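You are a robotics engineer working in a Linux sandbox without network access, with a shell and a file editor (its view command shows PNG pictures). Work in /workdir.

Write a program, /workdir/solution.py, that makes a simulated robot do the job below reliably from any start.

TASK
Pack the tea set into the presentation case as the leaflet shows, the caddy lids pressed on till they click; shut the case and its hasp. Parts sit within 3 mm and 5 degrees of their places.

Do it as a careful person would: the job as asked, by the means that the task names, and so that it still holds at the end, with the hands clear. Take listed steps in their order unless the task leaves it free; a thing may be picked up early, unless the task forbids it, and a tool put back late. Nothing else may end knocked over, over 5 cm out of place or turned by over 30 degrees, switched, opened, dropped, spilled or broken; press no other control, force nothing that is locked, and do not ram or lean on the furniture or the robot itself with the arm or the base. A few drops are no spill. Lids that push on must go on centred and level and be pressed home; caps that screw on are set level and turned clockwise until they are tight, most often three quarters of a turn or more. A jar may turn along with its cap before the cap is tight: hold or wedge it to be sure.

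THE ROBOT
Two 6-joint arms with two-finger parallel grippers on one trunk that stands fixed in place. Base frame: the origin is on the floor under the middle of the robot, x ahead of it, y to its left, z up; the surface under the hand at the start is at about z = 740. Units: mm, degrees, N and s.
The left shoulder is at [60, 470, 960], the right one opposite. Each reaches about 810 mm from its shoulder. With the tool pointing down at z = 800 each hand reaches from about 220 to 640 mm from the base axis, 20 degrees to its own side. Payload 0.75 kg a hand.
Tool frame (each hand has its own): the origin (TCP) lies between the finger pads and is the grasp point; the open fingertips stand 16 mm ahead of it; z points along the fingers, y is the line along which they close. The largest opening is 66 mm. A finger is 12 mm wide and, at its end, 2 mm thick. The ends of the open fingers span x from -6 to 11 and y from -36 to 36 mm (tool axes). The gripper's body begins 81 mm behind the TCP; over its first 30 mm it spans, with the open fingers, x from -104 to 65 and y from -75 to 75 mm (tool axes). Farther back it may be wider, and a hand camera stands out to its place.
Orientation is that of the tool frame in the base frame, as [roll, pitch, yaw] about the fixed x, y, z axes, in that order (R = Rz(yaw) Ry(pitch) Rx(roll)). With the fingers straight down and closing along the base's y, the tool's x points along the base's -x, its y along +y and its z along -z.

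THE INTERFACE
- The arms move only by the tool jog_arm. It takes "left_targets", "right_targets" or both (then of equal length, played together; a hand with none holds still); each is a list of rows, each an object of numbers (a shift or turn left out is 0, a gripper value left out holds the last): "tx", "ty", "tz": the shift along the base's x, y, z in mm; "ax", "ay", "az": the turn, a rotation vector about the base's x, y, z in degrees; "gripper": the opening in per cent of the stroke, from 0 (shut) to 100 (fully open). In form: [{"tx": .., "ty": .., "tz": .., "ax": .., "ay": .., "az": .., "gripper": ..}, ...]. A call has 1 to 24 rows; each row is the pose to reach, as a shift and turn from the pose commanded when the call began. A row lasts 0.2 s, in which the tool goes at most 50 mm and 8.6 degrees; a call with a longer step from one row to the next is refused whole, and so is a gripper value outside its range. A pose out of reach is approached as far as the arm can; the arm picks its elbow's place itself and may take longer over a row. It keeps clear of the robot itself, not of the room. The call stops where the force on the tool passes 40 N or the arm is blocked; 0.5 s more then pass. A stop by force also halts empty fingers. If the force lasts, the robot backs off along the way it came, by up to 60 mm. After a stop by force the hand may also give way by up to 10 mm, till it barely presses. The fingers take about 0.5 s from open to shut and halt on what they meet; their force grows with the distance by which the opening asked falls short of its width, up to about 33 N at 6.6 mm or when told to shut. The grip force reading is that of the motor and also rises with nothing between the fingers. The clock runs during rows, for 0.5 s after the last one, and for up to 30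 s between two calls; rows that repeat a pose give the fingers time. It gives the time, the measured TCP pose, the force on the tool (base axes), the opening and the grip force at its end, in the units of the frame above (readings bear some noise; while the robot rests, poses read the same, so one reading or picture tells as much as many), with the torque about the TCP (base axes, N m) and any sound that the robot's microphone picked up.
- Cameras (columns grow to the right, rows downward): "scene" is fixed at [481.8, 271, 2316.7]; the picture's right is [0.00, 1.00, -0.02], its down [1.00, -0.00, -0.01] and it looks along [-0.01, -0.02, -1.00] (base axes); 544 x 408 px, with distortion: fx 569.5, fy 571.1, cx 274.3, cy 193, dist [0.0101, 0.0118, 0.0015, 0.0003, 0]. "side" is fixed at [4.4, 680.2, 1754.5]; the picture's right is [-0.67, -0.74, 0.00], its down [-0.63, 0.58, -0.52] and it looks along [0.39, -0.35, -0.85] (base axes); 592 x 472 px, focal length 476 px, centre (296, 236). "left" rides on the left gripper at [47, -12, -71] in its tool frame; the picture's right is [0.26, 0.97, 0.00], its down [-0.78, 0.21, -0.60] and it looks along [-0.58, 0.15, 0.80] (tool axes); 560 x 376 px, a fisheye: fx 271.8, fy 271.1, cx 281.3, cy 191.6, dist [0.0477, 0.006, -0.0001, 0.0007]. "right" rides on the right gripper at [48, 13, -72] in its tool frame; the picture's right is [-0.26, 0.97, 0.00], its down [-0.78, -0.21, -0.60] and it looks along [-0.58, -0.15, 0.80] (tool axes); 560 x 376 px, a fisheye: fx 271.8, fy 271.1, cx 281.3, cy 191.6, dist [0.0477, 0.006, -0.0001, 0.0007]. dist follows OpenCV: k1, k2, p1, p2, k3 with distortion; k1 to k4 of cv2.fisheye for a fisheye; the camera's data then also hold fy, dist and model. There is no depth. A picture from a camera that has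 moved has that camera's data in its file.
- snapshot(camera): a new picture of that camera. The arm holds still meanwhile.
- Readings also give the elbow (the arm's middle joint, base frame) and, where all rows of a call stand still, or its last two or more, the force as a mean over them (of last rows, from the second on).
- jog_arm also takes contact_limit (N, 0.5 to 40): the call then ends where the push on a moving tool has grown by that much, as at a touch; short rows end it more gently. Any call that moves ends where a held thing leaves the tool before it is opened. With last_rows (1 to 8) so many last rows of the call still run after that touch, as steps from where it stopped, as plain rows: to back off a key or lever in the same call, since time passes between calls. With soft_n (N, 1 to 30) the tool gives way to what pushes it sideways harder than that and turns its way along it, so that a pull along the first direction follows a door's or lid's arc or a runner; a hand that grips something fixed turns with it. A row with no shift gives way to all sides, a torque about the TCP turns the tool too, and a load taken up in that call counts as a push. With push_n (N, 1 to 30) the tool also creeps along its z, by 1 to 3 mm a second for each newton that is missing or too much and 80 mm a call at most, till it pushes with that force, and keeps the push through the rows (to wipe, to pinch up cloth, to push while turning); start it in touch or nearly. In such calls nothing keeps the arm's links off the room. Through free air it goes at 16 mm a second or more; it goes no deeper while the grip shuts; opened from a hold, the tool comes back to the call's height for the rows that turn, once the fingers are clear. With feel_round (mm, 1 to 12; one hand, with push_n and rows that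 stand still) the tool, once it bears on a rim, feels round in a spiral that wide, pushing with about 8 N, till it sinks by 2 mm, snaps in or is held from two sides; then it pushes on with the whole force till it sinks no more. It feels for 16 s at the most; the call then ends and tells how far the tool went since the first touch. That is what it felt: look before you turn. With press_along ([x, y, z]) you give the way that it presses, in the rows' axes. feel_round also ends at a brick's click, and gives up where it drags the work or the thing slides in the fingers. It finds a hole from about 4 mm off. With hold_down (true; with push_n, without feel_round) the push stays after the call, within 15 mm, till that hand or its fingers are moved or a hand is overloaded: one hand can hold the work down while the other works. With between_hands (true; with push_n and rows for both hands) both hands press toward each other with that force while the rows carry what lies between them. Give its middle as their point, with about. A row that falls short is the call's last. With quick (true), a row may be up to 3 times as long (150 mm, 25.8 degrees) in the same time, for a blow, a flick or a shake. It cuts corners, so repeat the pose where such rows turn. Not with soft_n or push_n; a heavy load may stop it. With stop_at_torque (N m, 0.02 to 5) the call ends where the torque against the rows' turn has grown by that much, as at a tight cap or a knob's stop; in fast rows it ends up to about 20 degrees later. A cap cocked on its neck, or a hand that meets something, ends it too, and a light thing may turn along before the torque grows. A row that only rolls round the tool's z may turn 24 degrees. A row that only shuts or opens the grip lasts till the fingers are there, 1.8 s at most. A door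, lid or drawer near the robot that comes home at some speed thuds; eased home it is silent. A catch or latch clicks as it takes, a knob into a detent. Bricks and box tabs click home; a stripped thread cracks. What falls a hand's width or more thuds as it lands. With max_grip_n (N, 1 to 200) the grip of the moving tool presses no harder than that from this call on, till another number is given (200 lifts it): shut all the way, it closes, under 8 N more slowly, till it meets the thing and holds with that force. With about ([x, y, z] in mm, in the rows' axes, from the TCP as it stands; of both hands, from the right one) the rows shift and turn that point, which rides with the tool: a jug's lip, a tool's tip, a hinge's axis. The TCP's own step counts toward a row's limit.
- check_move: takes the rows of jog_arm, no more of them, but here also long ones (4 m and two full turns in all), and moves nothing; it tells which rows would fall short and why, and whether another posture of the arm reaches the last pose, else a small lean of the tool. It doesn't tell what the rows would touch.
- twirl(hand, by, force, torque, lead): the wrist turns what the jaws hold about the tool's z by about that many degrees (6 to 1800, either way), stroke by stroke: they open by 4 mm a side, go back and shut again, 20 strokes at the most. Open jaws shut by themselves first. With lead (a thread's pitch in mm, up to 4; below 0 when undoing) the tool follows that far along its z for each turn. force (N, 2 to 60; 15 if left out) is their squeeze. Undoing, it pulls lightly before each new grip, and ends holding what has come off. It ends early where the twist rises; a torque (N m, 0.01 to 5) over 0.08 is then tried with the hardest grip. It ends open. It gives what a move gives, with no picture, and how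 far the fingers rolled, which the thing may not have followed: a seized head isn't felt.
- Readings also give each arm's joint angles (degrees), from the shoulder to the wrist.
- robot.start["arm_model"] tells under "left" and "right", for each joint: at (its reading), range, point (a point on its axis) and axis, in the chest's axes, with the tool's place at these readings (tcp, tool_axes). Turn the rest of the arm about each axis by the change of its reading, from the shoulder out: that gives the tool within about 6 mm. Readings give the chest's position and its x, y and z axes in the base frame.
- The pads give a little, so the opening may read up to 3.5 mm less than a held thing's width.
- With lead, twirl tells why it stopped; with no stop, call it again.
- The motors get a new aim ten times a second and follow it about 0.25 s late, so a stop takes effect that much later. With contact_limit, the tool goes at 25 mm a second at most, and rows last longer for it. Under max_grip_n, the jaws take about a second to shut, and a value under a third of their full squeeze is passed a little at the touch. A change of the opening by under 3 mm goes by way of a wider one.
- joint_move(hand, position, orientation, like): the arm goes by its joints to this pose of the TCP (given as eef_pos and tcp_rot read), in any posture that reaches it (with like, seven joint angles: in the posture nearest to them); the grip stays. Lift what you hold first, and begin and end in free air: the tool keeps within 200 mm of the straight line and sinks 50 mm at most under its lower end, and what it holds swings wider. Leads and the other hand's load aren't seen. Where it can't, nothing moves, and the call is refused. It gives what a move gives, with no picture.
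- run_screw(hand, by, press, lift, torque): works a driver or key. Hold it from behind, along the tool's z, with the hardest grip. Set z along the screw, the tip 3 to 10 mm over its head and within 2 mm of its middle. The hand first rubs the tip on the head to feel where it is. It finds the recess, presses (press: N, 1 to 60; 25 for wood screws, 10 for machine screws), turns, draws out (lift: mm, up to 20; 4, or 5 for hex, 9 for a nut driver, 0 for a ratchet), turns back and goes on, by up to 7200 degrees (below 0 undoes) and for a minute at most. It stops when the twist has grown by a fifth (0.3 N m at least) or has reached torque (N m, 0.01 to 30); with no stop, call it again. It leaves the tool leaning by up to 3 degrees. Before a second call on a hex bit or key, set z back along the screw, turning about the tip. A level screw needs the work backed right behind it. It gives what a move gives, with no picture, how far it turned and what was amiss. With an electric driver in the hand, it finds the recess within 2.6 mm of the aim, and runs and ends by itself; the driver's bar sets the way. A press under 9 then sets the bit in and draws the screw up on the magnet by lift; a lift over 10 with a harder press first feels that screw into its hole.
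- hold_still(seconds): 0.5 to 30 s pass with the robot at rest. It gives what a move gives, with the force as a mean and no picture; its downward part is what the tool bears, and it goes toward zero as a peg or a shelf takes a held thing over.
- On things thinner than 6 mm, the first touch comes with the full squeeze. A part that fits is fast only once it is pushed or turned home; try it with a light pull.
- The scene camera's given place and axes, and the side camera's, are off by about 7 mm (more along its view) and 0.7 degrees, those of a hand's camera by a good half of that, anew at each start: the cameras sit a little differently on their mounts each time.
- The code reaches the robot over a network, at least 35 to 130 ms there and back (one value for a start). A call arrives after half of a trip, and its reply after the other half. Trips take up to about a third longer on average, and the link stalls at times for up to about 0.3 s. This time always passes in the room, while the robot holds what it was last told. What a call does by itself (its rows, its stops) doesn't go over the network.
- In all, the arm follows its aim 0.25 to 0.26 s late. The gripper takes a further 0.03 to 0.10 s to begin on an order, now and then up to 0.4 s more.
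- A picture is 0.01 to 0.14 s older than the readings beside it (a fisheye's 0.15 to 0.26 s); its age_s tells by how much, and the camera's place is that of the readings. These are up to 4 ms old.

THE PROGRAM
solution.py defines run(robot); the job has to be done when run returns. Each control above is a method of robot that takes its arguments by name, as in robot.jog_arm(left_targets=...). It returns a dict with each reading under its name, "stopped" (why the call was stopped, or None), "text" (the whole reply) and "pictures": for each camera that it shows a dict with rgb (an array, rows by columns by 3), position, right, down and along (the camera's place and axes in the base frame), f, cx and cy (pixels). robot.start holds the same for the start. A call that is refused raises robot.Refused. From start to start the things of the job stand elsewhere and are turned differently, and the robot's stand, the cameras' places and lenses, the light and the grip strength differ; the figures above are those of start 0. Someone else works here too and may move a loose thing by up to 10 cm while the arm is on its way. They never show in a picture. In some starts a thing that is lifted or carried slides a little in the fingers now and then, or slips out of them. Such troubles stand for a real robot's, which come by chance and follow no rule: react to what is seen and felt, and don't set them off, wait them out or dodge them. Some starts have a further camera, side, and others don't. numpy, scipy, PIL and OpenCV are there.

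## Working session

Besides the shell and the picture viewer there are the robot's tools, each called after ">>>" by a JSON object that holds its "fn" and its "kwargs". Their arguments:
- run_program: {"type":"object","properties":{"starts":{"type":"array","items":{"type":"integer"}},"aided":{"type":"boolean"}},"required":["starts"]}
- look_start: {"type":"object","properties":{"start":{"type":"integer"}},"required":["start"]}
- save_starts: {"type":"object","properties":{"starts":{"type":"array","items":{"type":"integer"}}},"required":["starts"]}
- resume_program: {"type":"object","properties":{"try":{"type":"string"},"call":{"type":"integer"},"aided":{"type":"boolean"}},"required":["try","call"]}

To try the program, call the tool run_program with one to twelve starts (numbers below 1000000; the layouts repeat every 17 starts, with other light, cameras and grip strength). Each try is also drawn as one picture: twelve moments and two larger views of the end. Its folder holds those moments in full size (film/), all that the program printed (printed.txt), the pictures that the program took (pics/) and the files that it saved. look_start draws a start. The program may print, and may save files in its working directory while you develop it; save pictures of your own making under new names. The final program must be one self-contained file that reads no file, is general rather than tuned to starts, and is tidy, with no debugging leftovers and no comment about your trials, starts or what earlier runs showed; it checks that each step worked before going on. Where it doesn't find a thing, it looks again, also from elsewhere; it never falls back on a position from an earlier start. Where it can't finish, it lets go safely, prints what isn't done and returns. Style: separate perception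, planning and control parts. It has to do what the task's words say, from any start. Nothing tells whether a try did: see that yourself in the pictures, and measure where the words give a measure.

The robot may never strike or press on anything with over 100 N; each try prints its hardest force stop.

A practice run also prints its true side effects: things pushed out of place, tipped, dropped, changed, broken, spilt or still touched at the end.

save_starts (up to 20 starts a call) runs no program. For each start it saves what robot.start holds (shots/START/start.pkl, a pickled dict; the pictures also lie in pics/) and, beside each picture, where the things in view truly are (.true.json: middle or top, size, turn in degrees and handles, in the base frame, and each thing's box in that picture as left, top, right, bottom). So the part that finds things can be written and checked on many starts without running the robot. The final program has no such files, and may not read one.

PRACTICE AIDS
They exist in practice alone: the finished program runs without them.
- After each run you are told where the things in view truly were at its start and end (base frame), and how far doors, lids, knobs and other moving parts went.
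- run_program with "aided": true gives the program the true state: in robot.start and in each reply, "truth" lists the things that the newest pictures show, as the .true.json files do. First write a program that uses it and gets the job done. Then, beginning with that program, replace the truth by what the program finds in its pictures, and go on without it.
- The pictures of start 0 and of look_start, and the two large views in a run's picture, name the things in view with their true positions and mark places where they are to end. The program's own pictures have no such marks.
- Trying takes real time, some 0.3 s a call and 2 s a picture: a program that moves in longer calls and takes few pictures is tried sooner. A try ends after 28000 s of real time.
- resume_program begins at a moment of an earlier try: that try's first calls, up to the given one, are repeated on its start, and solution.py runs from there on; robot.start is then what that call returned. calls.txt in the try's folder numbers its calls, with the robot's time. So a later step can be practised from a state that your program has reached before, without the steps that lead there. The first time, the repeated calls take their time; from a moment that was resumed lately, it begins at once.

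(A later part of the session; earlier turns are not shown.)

>>> {"fn": "run_program", "kwargs": {"starts": [9,31,20,4,13,10], "aided": true}}

```text
start 9: the program ran to its end; ended at 412 s after 248 calls; force stops 0; side effects: none; picture: runs/024_start9/film.png
truly, at the start (base frame, mm): presentation case middle [471.0, -30.0, 762.0], turned -90.0 degrees; teapot middle [570.0, 477.0, 765.0], turned -144.0 degrees; infuser middle [443.0, 200.0, 764.0], turned -156.0 degrees; teapot lid middle [275.0, 170.0, 756.0], turned -84.0 degrees; pitcher middle [359.0, 422.0, 773.0], turned 174.0 degrees; tea sieve middle [445.0, 327.0, 757.0], turned 31.0 degrees; red caddy middle [550.0, 279.0, 777.0], turned -43.0 degrees; green caddy middle [595.0, 372.0, 777.0], turned -44.0 degrees; bamboo saucer middle [299.0, 91.0, 747.0], turned -158.0 degrees; flowered cup middle [391.0, -499.0, 760.0], turned -42.0 degrees; bamboo saucer middle [334.0, -276.0, 755.0], turned 95.0 degrees; flowered cup middle [305.0, -141.0, 757.0], turned 135.0 degrees; bamboo saucer middle [283.0, -349.0, 753.0], turned 85.0 degrees; flowered cup middle [540.0, -321.0, 765.0], turned -151.0 degrees; bamboo saucer middle [383.0, -378.0, 755.0], turned 16.0 degrees; flowered cup middle [491.0, -526.0, 757.0], turned -1.0 degrees
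truly, at the end (base frame, mm): presentation case middle [476.0, -27.0, 762.0], turned -89.0 degrees; teapot middle [570.0, 477.0, 765.0], turned -144.0 degrees; infuser middle [443.0, 200.0, 764.0], turned -156.0 degrees; teapot lid middle [275.0, 170.0, 756.0], turned -84.0 degrees; pitcher middle [359.0, 422.0, 773.0], turned 174.0 degrees; tea sieve middle [445.0, 327.0, 757.0], turned 31.0 degrees; red caddy middle [533.0, -98.0, 781.0], turned -96.0 degrees; green caddy middle [595.0, 372.0, 777.0], turned -44.0 degrees; bamboo saucer middle [299.0, 91.0, 747.0], turned -158.0 degrees; flowered cup middle [391.0, -499.0, 760.0], turned -42.0 degrees; bamboo saucer middle [334.0, -276.0, 755.0], turned 95.0 degrees; flowered cup middle [305.0, -141.0, 757.0], turned 135.0 degrees; bamboo saucer middle [283.0, -349.0, 753.0], turned 85.0 degrees; flowered cup middle [540.0, -321.0, 765.0], turned -151.0 degrees; bamboo saucer middle [383.0, -378.0, 755.0], turned 16.0 degrees; flowered cup middle [491.0, -526.0, 757.0], turned -1.0 degrees
calls 248 cpu 76 case [473.6 -24.4] -88.53874090845203 missing []

start 31: the program ran to its end; ended at 631 s after 364 calls; force stops 0; side effects: none; picture: runs/024_start31/film.png
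truly, at the start (base frame, mm): presentation case middle [486.0, -34.0, 762.0], turned -88.0 degrees; teapot middle [296.0, 421.0, 773.0], turned 49.0 degrees; infuser middle [318.0, 242.0, 764.0], turned -132.0 degrees; teapot lid middle [288.0, 86.0, 752.0], turned -108.0 degrees; pitcher middle [437.0, 485.0, 765.0], turned 157.0 degrees; tea sieve middle [466.0, 205.0, 757.0], turned 142.0 degrees; red caddy middle [549.0, 483.0, 769.0], turned -168.0 degrees; green caddy middle [497.0, 354.0, 777.0], turned 160.0 degrees; bamboo saucer middle [327.0, -331.0, 755.0], turned 77.0 degrees; flowered cup middle [343.0, -515.0, 759.0], turned 157.0 degrees; bamboo saucer middle [298.0, -55.0, 747.0], turned 22.0 degrees; flowered cup middle [651.0, -343.0, 759.0], turned 151.0 degrees; bamboo saucer middle [523.0, -337.0, 755.0], turned 1.0 degrees; flowered cup middle [683.0, -260.0, 757.0], turned 97.0 degrees; bamboo saucer middle [474.0, -493.0, 753.0], turned 175.0 degrees; flowered cup middle [417.0, -346.0, 765.0], turned 160.0 degrees
truly, at the end (base frame, mm): presentation case middle [486.0, -32.0, 762.0], turned -88.0 degrees; teapot middle [296.0, 421.0, 773.0], turned 49.0 degrees; infuser middle [318.0, 242.0, 764.0], turned -132.0 degrees; teapot lid middle [288.0, 86.0, 752.0], turned -108.0 degrees; pitcher middle [437.0, 485.0, 765.0], turned 157.0 degrees; tea sieve middle [466.0, 205.0, 757.0], turned 142.0 degrees; red caddy middle [546.0, -102.0, 781.0], turned 161.0 degrees; green caddy middle [497.0, 354.0, 777.0], turned 160.0 degrees; bamboo saucer middle [327.0, -331.0, 755.0], turned 77.0 degrees; flowered cup middle [343.0, -515.0, 759.0], turned 157.0 degrees; bamboo saucer middle [298.0, -55.0, 747.0], turned 22.0 degrees; flowered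 cup middle [651.0, -343.0, 759.0], turned 151.0 degrees; bamboo saucer middle [523.0, -337.0, 755.0], turned 1.0 degrees; flowered cup middle [683.0, -260.0, 757.0], turned 97.0 degrees; bamboo saucer middle [474.0, -493.0, 753.0], turned 175.0 degrees; flowered cup middle [417.0, -346.0, 765.0], turned 160.0 degrees
packing the red lid: the red lid is not seen where it was set down
FAILED too many surveys
calls 364 cpu 69 case [493.5 -30.4] -87.36529168631007 missing ['red lid']

start 20: the program ran to its end; ended at 426 s after 245 calls; force stops 0; side effects: none; picture: runs/024_start20/film.png
truly, at the start (base frame, mm): presentation case middle [521.0, 20.0, 762.0], turned -90.0 degrees; teapot middle [356.0, 286.0, 773.0], turned -147.0 degrees; infuser middle [598.0, 255.0, 764.0], turned 56.0 degrees; teapot lid middle [506.0, 322.0, 760.0], turned -47.0 degrees; pitcher middle [406.0, 383.0, 773.0], turned 7.0 degrees; tea sieve middle [598.0, 532.0, 749.0], turned 171.0 degrees; red caddy middle [586.0, 393.0, 777.0], turned 163.0 degrees; green caddy middle [318.0, 392.0, 769.0], turned 156.0 degrees; bamboo saucer middle [512.0, -291.0, 755.0], turned -178.0 degrees; flowered cup middle [348.0, -109.0, 757.0], turned 157.0 degrees; bamboo saucer middle [379.0, -334.0, 755.0], turned 75.0 degrees; flowered cup middle [765.0, -260.0, 757.0], turned 16.0 degrees; bamboo saucer middle [527.0, -199.0, 755.0], turned -45.0 degrees; flowered cup middle [312.0, -240.0, 759.0], turned -35.0 degrees; bamboo saucer middle [638.0, -409.0, 755.0], turned 30.0 degrees; flowered cup middle [535.0, -456.0, 759.0], turned 0.0 degrees
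truly, at the end (base frame, mm): presentation case middle [464.0, 24.0, 762.0], turned -91.0 degrees; teapot middle [356.0, 286.0, 773.0], turned -147.0 degrees; infuser middle [598.0, 255.0, 764.0], turned 56.0 degrees; teapot lid middle [506.0, 322.0, 760.0], turned -47.0 degrees; pitcher middle [406.0, 383.0, 773.0], turned 7.0 degrees; tea sieve middle [598.0, 532.0, 749.0], turned 171.0 degrees; red caddy middle [519.0, -51.0, 781.0], turned 106.0 degrees; green caddy middle [318.0, 392.0, 769.0], turned 156.0 degrees; bamboo saucer middle [512.0, -291.0, 755.0], turned -178.0 degrees; flowered cup middle [381.0, -207.0, 765.0], turned 150.0 degrees; bamboo saucer middle [379.0, -334.0, 755.0], turned 75.0 degrees; flowered cup middle [765.0, -260.0, 757.0], turned 16.0 degrees; bamboo saucer middle [527.0, -199.0, 755.0], turned -45.0 degrees; flowered cup middle [312.0, -240.0, 759.0], turned -35.0 degrees; bamboo saucer middle [638.0, -409.0, 755.0], turned 30.0 degrees; flowered cup middle [535.0, -456.0, 759.0], turned 0.0 degrees
calls 245 cpu 65 case [471.1  24.8] -90.82275347728472 missing []

start 4: the program ran to its end; ended at 559 s after 302 calls; force stops 0; side effects: none; picture: runs/024_start4/film.png
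truly, at the start (base frame, mm): presentation case middle [544.0, 14.0, 762.0], turned -87.0 degrees; teapot middle [355.0, 380.0, 773.0], turned 176.0 degrees; infuser middle [329.0, 175.0, 756.0], turned -148.0 degrees; teapot lid middle [659.0, 247.0, 760.0], turned 9.0 degrees; pitcher middle [468.0, 525.0, 765.0], turned -10.0 degrees; tea sieve middle [359.0, 91.0, 749.0], turned -154.0 degrees; red caddy middle [450.0, 220.0, 777.0], turned -176.0 degrees; green caddy middle [448.0, 361.0, 777.0], turned -180.0 degrees; bamboo saucer middle [342.0, -76.0, 747.0], turned 111.0 degrees; flowered cup middle [311.0, -163.0, 759.0], turned -117.0 degrees; bamboo saucer middle [479.0, -321.0, 755.0], turned -110.0 degrees; flowered cup middle [699.0, -421.0, 759.0], turned 57.0 degrees; bamboo saucer middle [452.0, -207.0, 755.0], turned 177.0 degrees; flowered cup middle [607.0, -259.0, 765.0], turned 98.0 degrees; bamboo saucer middle [544.0, -474.0, 747.0], turned -44.0 degrees; flowered cup middle [348.0, -295.0, 765.0], turned -81.0 degrees
truly, at the end (base frame, mm): presentation case middle [487.0, 13.0, 762.0], turned -91.0 degrees; teapot middle [355.0, 380.0, 773.0], turned 176.0 degrees; infuser middle [329.0, 175.0, 756.0], turned -148.0 degrees; teapot lid middle [659.0, 247.0, 760.0], turned 9.0 degrees; pitcher middle [468.0, 525.0, 765.0], turned -10.0 degrees; tea sieve middle [330.0, 91.0, 749.0], turned -162.0 degrees; red caddy middle [450.0, 220.0, 777.0], turned -176.0 degrees; green caddy middle [448.0, 361.0, 777.0], turned -180.0 degrees; bamboo saucer middle [466.0, -22.0, 779.0], turned 124.0 degrees; flowered cup middle [311.0, -163.0, 759.0], turned -117.0 degrees; bamboo saucer middle [515.0, 27.0, 802.0], turned -82.0 degrees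; flowered cup middle [699.0, -421.0, 759.0], turned 57.0 degrees; bamboo saucer middle [503.0, 18.0, 790.0], turned -142.0 degrees; flowered cup middle [607.0, -259.0, 765.0], turned 98.0 degrees; bamboo saucer middle [471.0, -15.0, 798.0], turned 5.0 degrees; flowered cup middle [348.0, -295.0, 765.0], turned -81.0 degrees
packing the saucer 3: the saucer is not seen where it was set down
packing the saucer 3: the saucer is not seen where it was set down
packing the saucer 3: no way is found to take the saucer
packing the saucer 3: no way is found to take the saucer
packing the saucer 3: no way is found to take the saucer
packing the saucer 3: no way is found to take the saucer
FAILED too many troubles
calls 302 cpu 128 case [492.1  11.3] -91.47082471928107 missing ['saucer', 'saucer']

start 13: the program ran to its end; ended at 346 s after 209 calls; force stops 0; side effects: none; picture: runs/024_start13/film.png
truly, at the start (base frame, mm): presentation case middle [471.0, 70.0, 762.0], turned -90.0 degrees; teapot middle [311.0, 467.0, 773.0], turned -153.0 degrees; infuser middle [422.0, 374.0, 764.0], turned -137.0 degrees; teapot lid middle [270.0, 375.0, 752.0], turned 99.0 degrees; pitcher middle [591.0, 316.0, 773.0], turned -70.0 degrees; tea sieve middle [501.0, 313.0, 757.0], turned -9.0 degrees; red caddy middle [312.0, 143.0, 769.0], turned 26.0 degrees; green caddy middle [560.0, 575.0, 769.0], turned 66.0 degrees; bamboo saucer middle [306.0, 62.0, 747.0], turned -72.0 degrees; flowered cup middle [437.0, -179.0, 765.0], turned -13.0 degrees; bamboo saucer middle [294.0, -288.0, 755.0], turned -62.0 degrees; flowered cup middle [357.0, -400.0, 765.0], turned -144.0 degrees; bamboo saucer middle [579.0, -360.0, 755.0], turned 161.0 degrees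; flowered cup middle [700.0, -104.0, 757.0], turned -117.0 degrees; bamboo saucer middle [732.0, -213.0, 747.0], turned -118.0 degrees; flowered cup middle [459.0, -262.0, 765.0], turned 46.0 degrees
truly, at the end (base frame, mm): presentation case middle [447.0, 84.0, 762.0], turned -89.0 degrees; teapot middle [311.0, 467.0, 773.0], turned -153.0 degrees; infuser middle [422.0, 374.0, 764.0], turned -137.0 degrees; teapot lid middle [270.0, 375.0, 752.0], turned 99.0 degrees; pitcher middle [591.0, 316.0, 773.0], turned -70.0 degrees; tea sieve middle [501.0, 313.0, 757.0], turned -9.0 degrees; red caddy middle [312.0, 143.0, 769.0], turned 26.0 degrees; green caddy middle [560.0, 575.0, 769.0], turned 66.0 degrees; bamboo saucer middle [427.0, 47.0, 779.0], turned -124.0 degrees; flowered cup middle [437.0, -179.0, 765.0], turned -13.0 degrees; bamboo saucer middle [294.0, -288.0, 755.0], turned -62.0 degrees; flowered cup middle [357.0, -400.0, 765.0], turned -144.0 degrees; bamboo saucer middle [579.0, -360.0, 755.0], turned 161.0 degrees; flowered cup middle [768.0, -75.0, 757.0], turned -118.0 degrees; bamboo saucer middle [732.0, -213.0, 747.0], turned -118.0 degrees; flowered cup middle [459.0, -262.0, 765.0], turned 46.0 degrees
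turning the case toward the robot: the cup is not where it was
packing the scoop: no way is found to take the scoop
packing the scoop: no way is found to take the scoop
packing the scoop: no way is found to take the scoop
packing the scoop: no way is found to take the scoop
packing the scoop: no way is found to take the scoop
FAILED too many troubles
calls 209 cpu 74 case [444.3  84.5] -89.33053189458568 missing []

start 10: the program ran to its end; ended at 297 s after 171 calls; force stops 0; side effects: none; picture: runs/024_start10/film.png
truly, at the start (base frame, mm): presentation case middle [497.0, 68.0, 762.0], turned -92.0 degrees; teapot middle [485.0, 483.0, 773.0], turned -162.0 degrees; infuser middle [426.0, 349.0, 764.0], turned -69.0 degrees; teapot lid middle [269.0, 427.0, 752.0], turned -8.0 degrees; pitcher middle [597.0, 384.0, 773.0], turned 121.0 degrees; tea sieve middle [312.0, 124.0, 749.0], turned -102.0 degrees; red caddy middle [298.0, 246.0, 774.0], turned 39.0 degrees; green caddy middle [285.0, 579.0, 769.0], turned 174.0 degrees; bamboo saucer middle [305.0, -177.0, 755.0], turned -102.0 degrees; flowered cup middle [515.0, -165.0, 765.0], turned -90.0 degrees; bamboo saucer middle [298.0, 22.0, 747.0], turned 101.0 degrees; flowered cup middle [340.0, -438.0, 757.0], turned 87.0 degrees; bamboo saucer middle [445.0, -233.0, 755.0], turned -101.0 degrees; flowered cup middle [652.0, -189.0, 759.0], turned -27.0 degrees; bamboo saucer middle [302.0, -340.0, 755.0], turned -174.0 degrees; flowered cup middle [601.0, -305.0, 765.0], turned 165.0 degrees
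truly, at the end (base frame, mm): presentation case middle [470.0, 79.0, 762.0], turned -89.0 degrees; teapot middle [485.0, 483.0, 773.0], turned -162.0 degrees; infuser middle [426.0, 349.0, 764.0], turned -69.0 degrees; teapot lid middle [269.0, 427.0, 752.0], turned -8.0 degrees; pitcher middle [597.0, 384.0, 773.0], turned 121.0 degrees; tea sieve middle [312.0, 124.0, 749.0], turned -102.0 degrees; red caddy middle [298.0, 246.0, 774.0], turned 39.0 degrees; green caddy middle [285.0, 579.0, 769.0], turned 174.0 degrees; bamboo saucer middle [305.0, -177.0, 755.0], turned -102.0 degrees; flowered cup middle [515.0, -165.0, 765.0], turned -90.0 degrees; bamboo saucer middle [448.0, 42.0, 779.0], turned 116.0 degrees; flowered cup middle [340.0, -438.0, 757.0], turned 87.0 degrees; bamboo saucer middle [445.0, -233.0, 755.0], turned -101.0 degrees; flowered cup middle [652.0, -189.0, 759.0], turned -27.0 degrees; bamboo saucer middle [302.0, -340.0, 755.0], turned -174.0 degrees; flowered cup middle [601.0, -305.0, 765.0], turned 165.0 degrees
packing the scoop: no way is found to take the scoop
packing the scoop: no way is found to take the scoop
packing the scoop: no way is found to take the scoop
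packing the scoop: no way is found to take the scoop
packing the scoop: no way is found to take the scoop
packing the scoop: no way is found to take the scoop
FAILED too many troubles
calls 171 cpu 69 case [477.6  83.9] -88.83016816356213 missing []
```

```bash
cd /workdir; for s in 9 31 20; do echo == $s; ./lg 024_start$s | grep "TRIAL\|trouble\|pressed\|eased\|judged\|call "; done
```

```text
== 9
TRIAL red caddy tilt [-0.3  1.5] True h 21.7 
TRIAL red caddy tilt [-2.  -1.5] True h 23.4 
TRIAL red caddy tilt [-0.5 -2.4] True h 22.2 
TRIAL red caddy plain [ 0. -0.] True h 19.2 
TRIAL red caddy tilt [ 2.2 -1.2] False h 26.6 
TRIAL red caddy tilt [2.5 0.4] True h 19.2 
TRIAL red caddy tilt [-2.5  0.2] True h 19.6 
TRIAL red caddy plain [0. 0.] True h 18.4 
TRIAL red caddy tilt [ 1.2 -2.2] True h 20.4 
TRIAL red caddy tilt [ 0. -0.] True h 20.7 
   judged [ 0.6  0.9 -1.1] tilt 0.8 turned 0.0
TRIAL red lid tilt [-0.6  1.4] True h 8.4 
TRIAL red lid tilt [-0.7 -2.4] True h 5.9 
TRIAL red lid tilt [-0.1 -2.5] False h 12.1 
TRIAL red lid plain [-0.  0.] False h 9.6 
TRIAL red lid tilt [ 1.5 -0.1] True h 5.6 
TRIAL red lid tilt [ 2.5 -0.2] True h 5.5 
TRIAL red lid tilt [ 0. -0.] True h 2.9 
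TRIAL red lid plain [-0. -0.] True h 4.8 
TRIAL red lid tilt [ 1.3 -0.7] False h 9.9 
TRIAL red lid tilt [1.3 0.8] False h 11.3 
   pressed 2.0 [2.  1.1 3. ] [-4.8 -3.8  7.3] False
   call 244 jog_arm {'heard': 'snap'}
   pressed 9.0 [1.5 0.5 0.1] [-1.7 -2.3 10.5] True
   eased [1.6 0.7 0.4] [-2.9 -1.3 -1. ]
   judged [-0.1  0.7  0.9] tilt 0.6 turned 0.0
== 31
TRIAL red caddy tilt [1.4 0.6] True h 21.0 
TRIAL red caddy tilt [-1.2 -2.2] True h 20.4 
TRIAL red caddy tilt [-0. -0.] True h 20.0 
TRIAL red caddy plain [0. 0.] False h 27.2 
TRIAL red caddy tilt [0. 0.] True h 21.0 
TRIAL red caddy tilt [ 0. -0.] True h 22.2 
TRIAL red caddy tilt [-1.3 -0.8] True h 21.0 
TRIAL red caddy plain [ 0. -0.] True h 17.7 
TRIAL red caddy tilt [0. 0.] True h 21.6 
TRIAL red caddy tilt [-2.2  1.1] True h 21.8 
   judged [ 2.1  1.2 -1.8] tilt 1.5 turned 0.0
TRIAL red lid tilt [-0.3  1.5] True h 7.5 
TRIAL red lid tilt [-0.  0.] False h 13.5 
TRIAL red lid tilt [ 0.8 -1.3] True h 1.7 
TRIAL red lid plain [ 0. -0.] False h 13.7 
TRIAL red lid tilt [-1.6 -1.9] True h 3.1 
TRIAL red lid tilt [-1.2 -0.8] False h 9.8 
TRIAL red lid tilt [ 1.5 -0.1] False h 10.6 
TRIAL red lid plain [-0. -0.] False h 9.7 
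TRIAL red lid tilt [-0.5 -1.4] False h 9.2 
TRIAL red lid tilt [-0. -0.] False h 9.5 
   pressed 2.0 [2.1 4.5 5.5] [-10.3  -5.9  10.5] False
   pressed 9.0 [2.9 5.4 4.7] [ 0.7  2.1 10.1] False
   pressed 17.0 [2.6 5.1 0.9] [ 4.3  3.2 11. ] False
   pressed 26.0 [ 1.5  3.9 -7.4] [ 0.2  0.9 13. ] False
   pressed 36.0 [  1.9   4.1 -12. ] [ 2.1  3.1 14.6] False
   eased [  2.4   4.4 -11.4] [-0.5 -0.8 -0.3]
!! trouble: the red lid is not seen where it was set down
== 20
TRIAL red caddy tilt [-2.4  0.6] False h 27.1 
TRIAL red caddy tilt [0. 0.] True h 20.3 
TRIAL red caddy tilt [-0.  0.] True h 21.0 
TRIAL red caddy plain [0. 0.] True h 21.9 
TRIAL red caddy tilt [ 0. -0.] True h 20.8 
TRIAL red caddy tilt [-0. -0.] True h 23.3 
TRIAL red caddy tilt [-1.6 -1.9] True h 21.8 
TRIAL red caddy plain [-0.  0.] True h 21.5 
TRIAL red caddy tilt [2.2 1.1] True h 20.4 
TRIAL red caddy tilt [0. 0.] True h 21.1 
   judged [ 0.1  0.2 -0.8] tilt 1.3 turned 0.0
TRIAL red lid tilt [ 0.6 -1.4] True h 4.8 
TRIAL red lid tilt [2.5 0.1] True h 3.8 
TRIAL red lid tilt [2.1 1.3] False h 11.7 
TRIAL red lid plain [-0.  0.] True h 4.4 
TRIAL red lid tilt [-0. -0.] True h 6.9 
TRIAL red lid tilt [1.  1.1] False h 11.7 
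TRIAL red lid tilt [-1.1 -1. ] False h 11.8 
TRIAL red lid plain [-0.  0.] True h 5.6 
TRIAL red lid tilt [ 1.3 -0.7] False h 10.8 
TRIAL red lid tilt [0. 0.] True h 8.3 
   pressed 2.0 [ 1.6 -0.1  3. ] [0.  0.9 6.2] False
   pressed 9.0 [ 2.3 -0.6  1.8] [ 1.  -0.6  7. ] False
   call 241 jog_arm {'heard': 'snap'}
   pressed 17.0 [ 2.3 -0.8 -0.2] [-0.4  0.4 11. ] True
   eased [ 2.2 -1.2  0.2] [ 1.7 -1.  -2.5]
   judged [ 0.4 -1.4  0.5] tilt 0.9 turned 0.0
```

```bash
cd /workdir && for s in 13 10; do echo == $s; ./lg 024_start$s | grep "TRIAL\|judged\|call \|wedged" | cut -c1-170; done; ./lg 024_start4 | grep -v "put risk\|reached\|check\|   way" | sed -n '15,80p' | cut -c1-170
```

```text
== 13
   judged [ 0.1 -2.  -0.9] tilt 1.3 turned 0.0
TRIAL saucer [ 1.5 -2. ] True h 2.3 stop 1.3 True [[427.0, 50.0, 779.0], 0]
   judged [ 0.9 -2.  -0.3] tilt 2.3 turned 0.0
TRIAL saucer [ 0.9 -2.3] True h 2.4 stop 0.9 True [[429.0, 48.0, 779.0], 0]
   judged [ 1.7 -0.8 -0.5] tilt 1.6 turned 0.0
TRIAL saucer [2.2 1.2] True h 1.7 stop 1.3 True [[430.0, 49.0, 779.0], 0]
   judged [ 0.2 -0.7 -0.4] tilt 2.0 turned 0.0
TRIAL saucer [ 0. -0.] True h 1.6 stop 0.9 True [[429.0, 49.0, 779.0], 0]
   judged [ 1.1 -1.2 -0.5] tilt 1.4 turned 0.0
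TRIAL saucer [1.5 0. ] True h 2.1 stop 0.8 True [[430.0, 48.0, 779.0], 0]
   judged [ 0.7 -0.4 -0.4] tilt 1.3 turned 0.0
TRIAL saucer [ 1.3 -0.8] True h 1.7 stop 1.3 True [[431.0, 48.0, 779.0], 0]
   judged [ 2.7  0.  -1.7] tilt 2.7 turned 0.2
TRIAL scoop [-0.  0.] True h 6.6 stop 7.2 True 
== 10
   judged [ 1.1  1.  -0.2] tilt 1.5 turned 0.0
TRIAL saucer [0.7 2.4] True h 1.2 stop 1.3 True [[450.0, 43.0, 779.0], 0]
   judged [ 1.1 -1.1 -0.4] tilt 1.1 turned 0.0
TRIAL saucer [ 1.2 -2.2] True h 0.5 stop 0.5 True [[450.0, 41.0, 779.0], 0]
   judged [-2.1  1.1  3. ] tilt 2.5 turned 0.0
TRIAL saucer [-1.5 -0.1] True h 2.1 stop 1.3 True [[448.0, 42.0, 779.0], 0]
   judged [-0.3 -0.3 -0.3] tilt 1.6 turned 0.0
TRIAL saucer [0. 0.] True h 1.6 stop 1.0 True [[449.0, 42.0, 779.0], 0]
   judged [ 1.6 -1.  -0.5] tilt 1.2 turned 0.0
TRIAL saucer [ 0.8 -1.3] True h 1.6 stop 0.9 True [[451.0, 41.0, 779.0], 0]
   judged [-2.2  1.3  3. ] tilt 3.4 turned 0.0
TRIAL saucer [-2.2  1.1] True h 2.5 stop 1.3 True [[448.0, 42.0, 779.0], 0]
   judged [ 1.7 -0.1 -1.8] tilt 2.8 turned 2.4
TRIAL scoop [ 0.7 -1.3] False h 5.6 stop 3.1 True 
   pulled [2.3 3.3 0.2 0.1 0.  3.9] 48.0
   pulled [ 1.6  1.3  0.1  0.   0.  -2.6] 48.5
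   case seen [(78368, 100.0)]
   case [492.1  11.8] -91.49244319996278 slip [1.3 1.8 0.  0.  0.  1. ]
 leg saucer 3 right risk 0.34 lean 10 tilt 0 final
   hover #72 saucer merit 0.83 d [ 0.2 -0.4 -0.3 -0.   0.   5.3] tilt 0.0 {'c': '198/202', 'r': '20/22'} 
   grip [-0.   1.2  0.1] gap 55.0 width 56.07121212121213
   held #78 saucer merit 0.83 d [-0.6 -0.7  0.8 -0.7  1.2 -0.1] tilt 1.5 {'c': '177/192', 'l': '17/18'} 
   held #80 saucer merit 0.85 d [-0.  -0.1  0.1 -0.   0.   0. ] tilt 0.6 {'c': '164/176', 'l': '17/18'} 
   above [ 2.1 -0.   1. ] stop 2.8
   entered [ 0.6 -0.4  4.8] entry 8.0 turn [ 0.3 -0.  -0. ]
   lowered [0.7 0.3 2.7] aim 2.3
   left #90 saucer merit 0.75 d [-0.8  0.3 -1.5 -0.4 -0.9  0. ] tilt 0.9 {'c': '213/229', 'l': '20/21'} 
   judged [-0.9  0.4 -1.5] tilt 0.9 turned 0.0
TRIAL saucer [-2.5 -0.2] True h 2.7 stop 2.8 True [[463.0, -24.0, 779.0], 0]
 leg saucer 3 right risk 0.29 lean 10 tilt 0 final
   hover #92 saucer merit 0.80 d [-0.3 -0.1 -0.4 -0.   0.   0.1] tilt 0.0 {'c': '95/115', 'r': '39/40'} 
   grip [0.4 0.6 0.7] gap 54.8 width 56.07121212121213
   held #98 saucer merit 0.81 d [-0.2 -0.2  0.6 -0.9  0.8  0. ] tilt 1.2 {'c': '179/195', 'l': '18/19'} 
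   held #100 saucer merit 0.84 d [ 0.  -0.   0.  -0.1  0.1  0. ] tilt 0.2 {'c': '167/179', 'l': '17/18'} 
   above [0.5 0.3 1.3] stop 1.9
   entered [ 3.   1.9 11.8] entry 8.0 turn [ 0.5 -0.5  0.1]
   lowered [ 3.2  2.1 11. ] aim 1.4
   left #107 saucer merit 0.67 d [ 6.6  1.6 12.   1.8 -3.1  0.1] tilt 3.6 {'c': '220/234', 'l': '21/22', 'r': '5/6'} 
   judged [ 6.3  1.4 12. ] tilt 3.6 turned 0.0
TRIAL saucer [ 2.5 -0.4] False h 11.0 stop 1.9 False [[471.0, -22.0, 793.0], 0]
 leg saucer 3 right risk 0.43 lean 14 tilt 4 final
   hover #109 saucer merit 0.76 d [-0.7 -0.8  1.9 -2.2  4.1  0. ] tilt 1.0 {'c': '175/185', 'r': '6/7'} 
   grip [ 0.5  0.9 -0.3] gap 54.4 width 56.07121212121213
   held #115 saucer merit 0.81 d [-0.6 -0.6  0.3 -0.1  0.5 -0.1] tilt 0.7 {'c': '177/190', 'l': '9/10'} 
   held #117 saucer merit 0.82 d [ 0.1  0.1 -0.1  0.5  0.1 -0.1] tilt 0.7 {'c': '167/180', 'l': '9/10'} 
   above [ 0.3 -0.5  1. ] stop 2.7
   entered [ 3.9  3.4 12.6] entry 8.0 turn [ 0.5 -0.6  0.1]
   lowered [ 4.4  3.7 11.5] aim 2.2
   left #124 saucer merit 0.81 d [-2.3  1.2 13.  -1.3 -0.2  0.1] tilt 1.3 {'c': '215/230', 'l': '21/22', 'r': '7/8'} 
   judged [-2.4  1.4 13. ] tilt 1.3 turned 0.0
TRIAL saucer [-2.  -1.6] False h 11.5 stop 2.7 False [[462.0, -22.0, 793.0], 0]
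 leg saucer 3 right risk 0.36 lean 9 tilt 1 final
   hover #126 saucer merit 0.80 d [-0.3 -0.2  0.4 -0.2  0.3  0.2] tilt 1.5 {'c': '218/232', 'l': '20/21', 'r': '8/9'} 
   grip [ 1.8  2.5 -0.4] gap 55.0 width 56.07121212121213
   held #134 saucer merit 0.82 d [-0.2  0.1  0.6  0.3  0.8 -0.2] tilt 0.6 {'c': '174/188', 'l': '10/11'} 
   held #136 saucer merit 0.83 d [ 0.  -0.  -0.   0.2  0.1 -0. ] tilt 0.4 {'c': '164/177', 'l': '10/11'} 
   above [0.1 0.7 0.5] stop 3.2
   entered [ 2.2  2.9 13.2] entry 8.0 turn [ 0.8 -0.5 -0.1]
   lowered [ 2.5  3.2 11.8] aim 2.7
   left #143 saucer merit 0.79 d [ 4.4  4.3 12.5 -1.2 -0.6  0.1] tilt 1.3 {'c': '212/225', 'l': '19/20', 'r': '5/6'} 
   judged [ 4.3  4.5 12.5] tilt 1.3 turned 0.0
TRIAL saucer [-0.  0.] False h 11.8 stop 3.2 False [[469.0, -20.0, 793.0], 0]
 leg saucer 3 right risk 0.40 lean 10 tilt 1 final
   hover #145 saucer merit 0.78 d [-0.1 -0.4  0.2 -0.1  0.5  0.1] tilt 1.2 {'c': '200/211', 'r': '8/9'} 
   grip [0.7 0.6 0.8] gap 54.9 width 56.07121212121213
   held #151 saucer merit 0.81 d [-0.9 -0.7  1.2  0.3  1.  -0.2] tilt 1.2 {'c': '179/190', 'l': '9/10'} 
   held #153 saucer merit 0.82 d [-0.1 -0.1  0.2  0.2  0.4 -0.1] tilt 0.7 {'c': '168/181', 'l': '9/10'} 
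   above [0.9 1.6 0.8] stop 3.1
   entered [ 3.5  4.  12.7] entry 8.0 turn [ 0.9 -0.7 -0. ]
   lowered [ 3.6  4.  11.8] aim 2.6
   left #163 saucer merit 0.54 d [-1.1  1.3 -1.1 -0.5  2.2 -0. ] tilt 2.3 {'c': '218/230', 'l': '22/23', 'r': '5/6'} 
   judged [-0.8  1.4 -1.1] tilt 2.3 turned 0.0
TRIAL saucer [0.7 1.3] False h 11.8 stop 3.1 True [[464.0, -22.0, 779.0], 0]
 leg saucer 3 right risk 0.29 lean 10 tilt 0 final
   hover #165 saucer merit 0.83 d [-0.7  0.3  0.2 -0.   0.   0. ] tilt 0.0 {'c': '13/14', 'r': '39/40'} 
   grip [ 1.6  0.7 -1.2] gap 54.0 width 56.07121212121213
   held #171 saucer merit 0.81 d [-0.3 -0.5  0.6 -1.   0.8  0. ] tilt 1.6 {'c': '171/183', 'l': '18/19'} 
   held #173 saucer merit 0.84 d [-0.6 -0.7  0.6 -2.   1.4  0. ] tilt 1.6 {'c': '167/180', 'l': '18/19'} 
   above [ 1.8  6.3 13.2] stop 4.4
   entered [ 3.8  7.6 27.3] entry 8.0 turn [ 1.8 -1.6  0.1]
```

```bash
cd /workdir && for s in 31 20; do ./lg 024_start$s | awk '/leg red lid right/{f=1} f' | grep -v "put risk\|reached\|check\|stock" | sed -e 's/{.*//' -e 's/red lid//' -e 's/entry 12.5//' | head -68 | tr -s ' ' | paste -sd' ' | sed 's/TRIAL/\nT/g' | cut -c1-330; done
```

```text
 leg right risk 0.33 lean 10 tilt 0 final  hover #177 merit 0.82 d [-0.9 -0.8 0.2 -0. -0. 0. ] tilt 0.0   grip [ 0.3 -0.5 -1. ] gap 41.7 width 42.62900763358778  held #188 merit 0.80 d [ 0. 0.3 -0. -0.4 0.7 -0.1] tilt 1.0   held #190 merit 0.83 d [ 0. 0. 0. 0.1 -0.1 0. ] tilt 0.3   way [ 0.6 0.8 -0. ] [7. 9.]  above [-0.7 1.2 0.
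T tilt [-0.3 1.5] True h 7.5   held #199 merit 0.74 d [-0.5 -0.3 1.3 -5. 5.6 -0.4] tilt 7.1   held #203 merit 0.81 d [-0.8 0.1 -0.4 1.4 6.5 -0.2] tilt 6.7   way [ 1. -0.2 -0. ] [7.3 8.7]  above [-0.4 0.6 -0.1] stop 1.9  entered [ 2.9 1.7 13.9] turn [ 0.3 -0.8 0.2]  lowered [ 3.4 1.8 13.5] aim 3.5 
T tilt [-0. 0.] False h 13.5   held #210 merit 0.79 d [-0.1 -0. 0. -0.2 1.4 0.2] tilt 0.6   way [ 1. -0.2 -0. ] [7.3 8.7]  above [-0.4 -0. 1.5] stop 1.8  entered [0.5 1.1 8.8] turn [ 0.2 -0.2 -0. ]  lowered [-1.2 0.2 1.7] aim 3.5 
T tilt [ 0.8 -1.3] True h 1.7   held #218 merit 0.82 d [-0.3 0. 0. -0. 1.9 0.1] tilt 2.2   above [-0. -0.1 -1.5] stop 1.8  entered [ 1.4 0.5 13.7] turn [-0.4 -0.7 0.5]  lowered [ 2.2 1.1 13.7] aim 3.5 
T plain [ 0. -0.] False h 13.7   held #224 merit 0.80 d [-0.1 -0. 0.1 -0.2 0.6 0.1] tilt 0.4   way [ 1. -0.2 -0. ] [7.3 8.7]  above [-0.4 0.6 0.2] stop 1.8  entered [ 1.3 0.9 10.3] turn [ 0.2 -0.2 -0.1]  lowered [-0.2 0.3 3.1] aim 3.5 
T tilt [-1.6 -1.9] True h 3.1   held #232 merit 0.82 d [-0.2 -0. 0.2 -0.2 1. 0.2] tilt 0.9   way [ 1. -0.2 -0. ] [7.3 8.7]  above [0.1 1.3 0.4] stop 1.8  entered [ 2.4 -0.3 11.8] turn [ 0.2 -0.6 -0. ]  lowered [ 2.8 -0.5 9.8] aim 3.5 
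T tilt [-1.2 -0.8] False h 9.8   held #241 merit 0.80 d [-0.3 0.1 0. -0.1 5. 0.5] tilt 4.2   way [ 1. -0.2 -0. ] [7.3 8.7]  above [ 0.1 0.5 -0.4] stop 2.2  entered [ 2.7 -0.8 10.8] turn [ 0. -0.3 -0. ]  lowered [ 3.1 -0.7 10.6] aim 3.5 
T tilt [ 1.5 -0.1] False h 10.6   held #249 merit 0.81 d [-0.5 -0. 0.6 0.1 2.9 0.2] tilt 2.0   above [0.2 0.8 0.7] stop 3.0  entered [ 2.5 -0.5 11.5] turn [ 0.1 -0.5 -0.2]  lowered [ 2.8 -0.8 9.7] aim 3.5 
T plain [-0. -0.] False h 9.7   held #258 merit 0.68 d [-0.2 -0.3 0. 0.6 -0.4 -0.3] tilt 1.3   way [ 1. -0.2 -0. ] [7.3 8.7]  above [-0.7 0.3 0.2] stop 2.8  entered [ 2.6 0.4 10.1] turn [ 0.3 -0.3 0.1]  lowered [ 2.9 -0.2 9.2] aim 3.5 
T tilt [-0.5 -1.4] False h 9.2   held #267 merit 0.65 d [-0.1 -0. -0.1 0.4 0.5 -0.1] tilt 1.0   way [ 1. -0.2 -0. ] [7.3 8.7]  above [0. 0.4 0.9] stop 2.5  entered [ 2.5 -1. 9.5] turn [ 0.2 -0.2 -0.1]  lowered [ 2.9 -1. 9.5] aim 3.5 
T tilt [-0. -0.] False h 9.5   held #273 merit 0.71 d [-0.1 0.2 0.2 0.6 1.5 -0.1] tilt 1.6   held #275 merit 0.65 d [-0. 0.1 0.1 0.8 0.4 -0.3] tilt 1.3   way [ 1. -0.2 -0. ] [7.3 8.7]  above [0.3 0.1 1.2] stop 3.0  entered [ 3.6 -0.6 10.5] turn [ 0.3 -0.3 -0.4]
```

```bash
cd /workdir && wc -l src/*.py && ls runs | tail -20 && cat build
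```

```text
   168 src/a_base.py
    90 src/b_arm.py
    65 src/c_colour.py
   209 src/d_edges.py
   164 src/e_shapes.py
   207 src/e_turned.py
   111 src/f_layout.py
   160 src/g_calibration.py
    69 src/h_eyes.py
   202 src/i_world.py
   123 src/j_eyes.py
   232 src/j_find.py
    97 src/j_track.py
   126 src/k_plan.py
   290 src/l_grasp.py
   122 src/l_haul.py
    41 src/l_places.py
    56 src/l_shut.py
   172 src/m_control.py
   152 src/n_rig.py
   207 src/o_handle.py
    59 src/o_shut.py
    76 src/p_job.py
  3198 total
018_start14
019_start6
020_start6
021_start14
021_start6
021_start9
022_start13
022_start14
023_start14
023_start20
023_start3
023_start31
023_start4
023_start9
024_start10
024_start13
024_start20
024_start31
024_start4
024_start9
#!/bin/bash
cd /workdir; cat src/*.py "$@" > solution.py; python3 -m py_compile solution.py && wc -l solution.py
```

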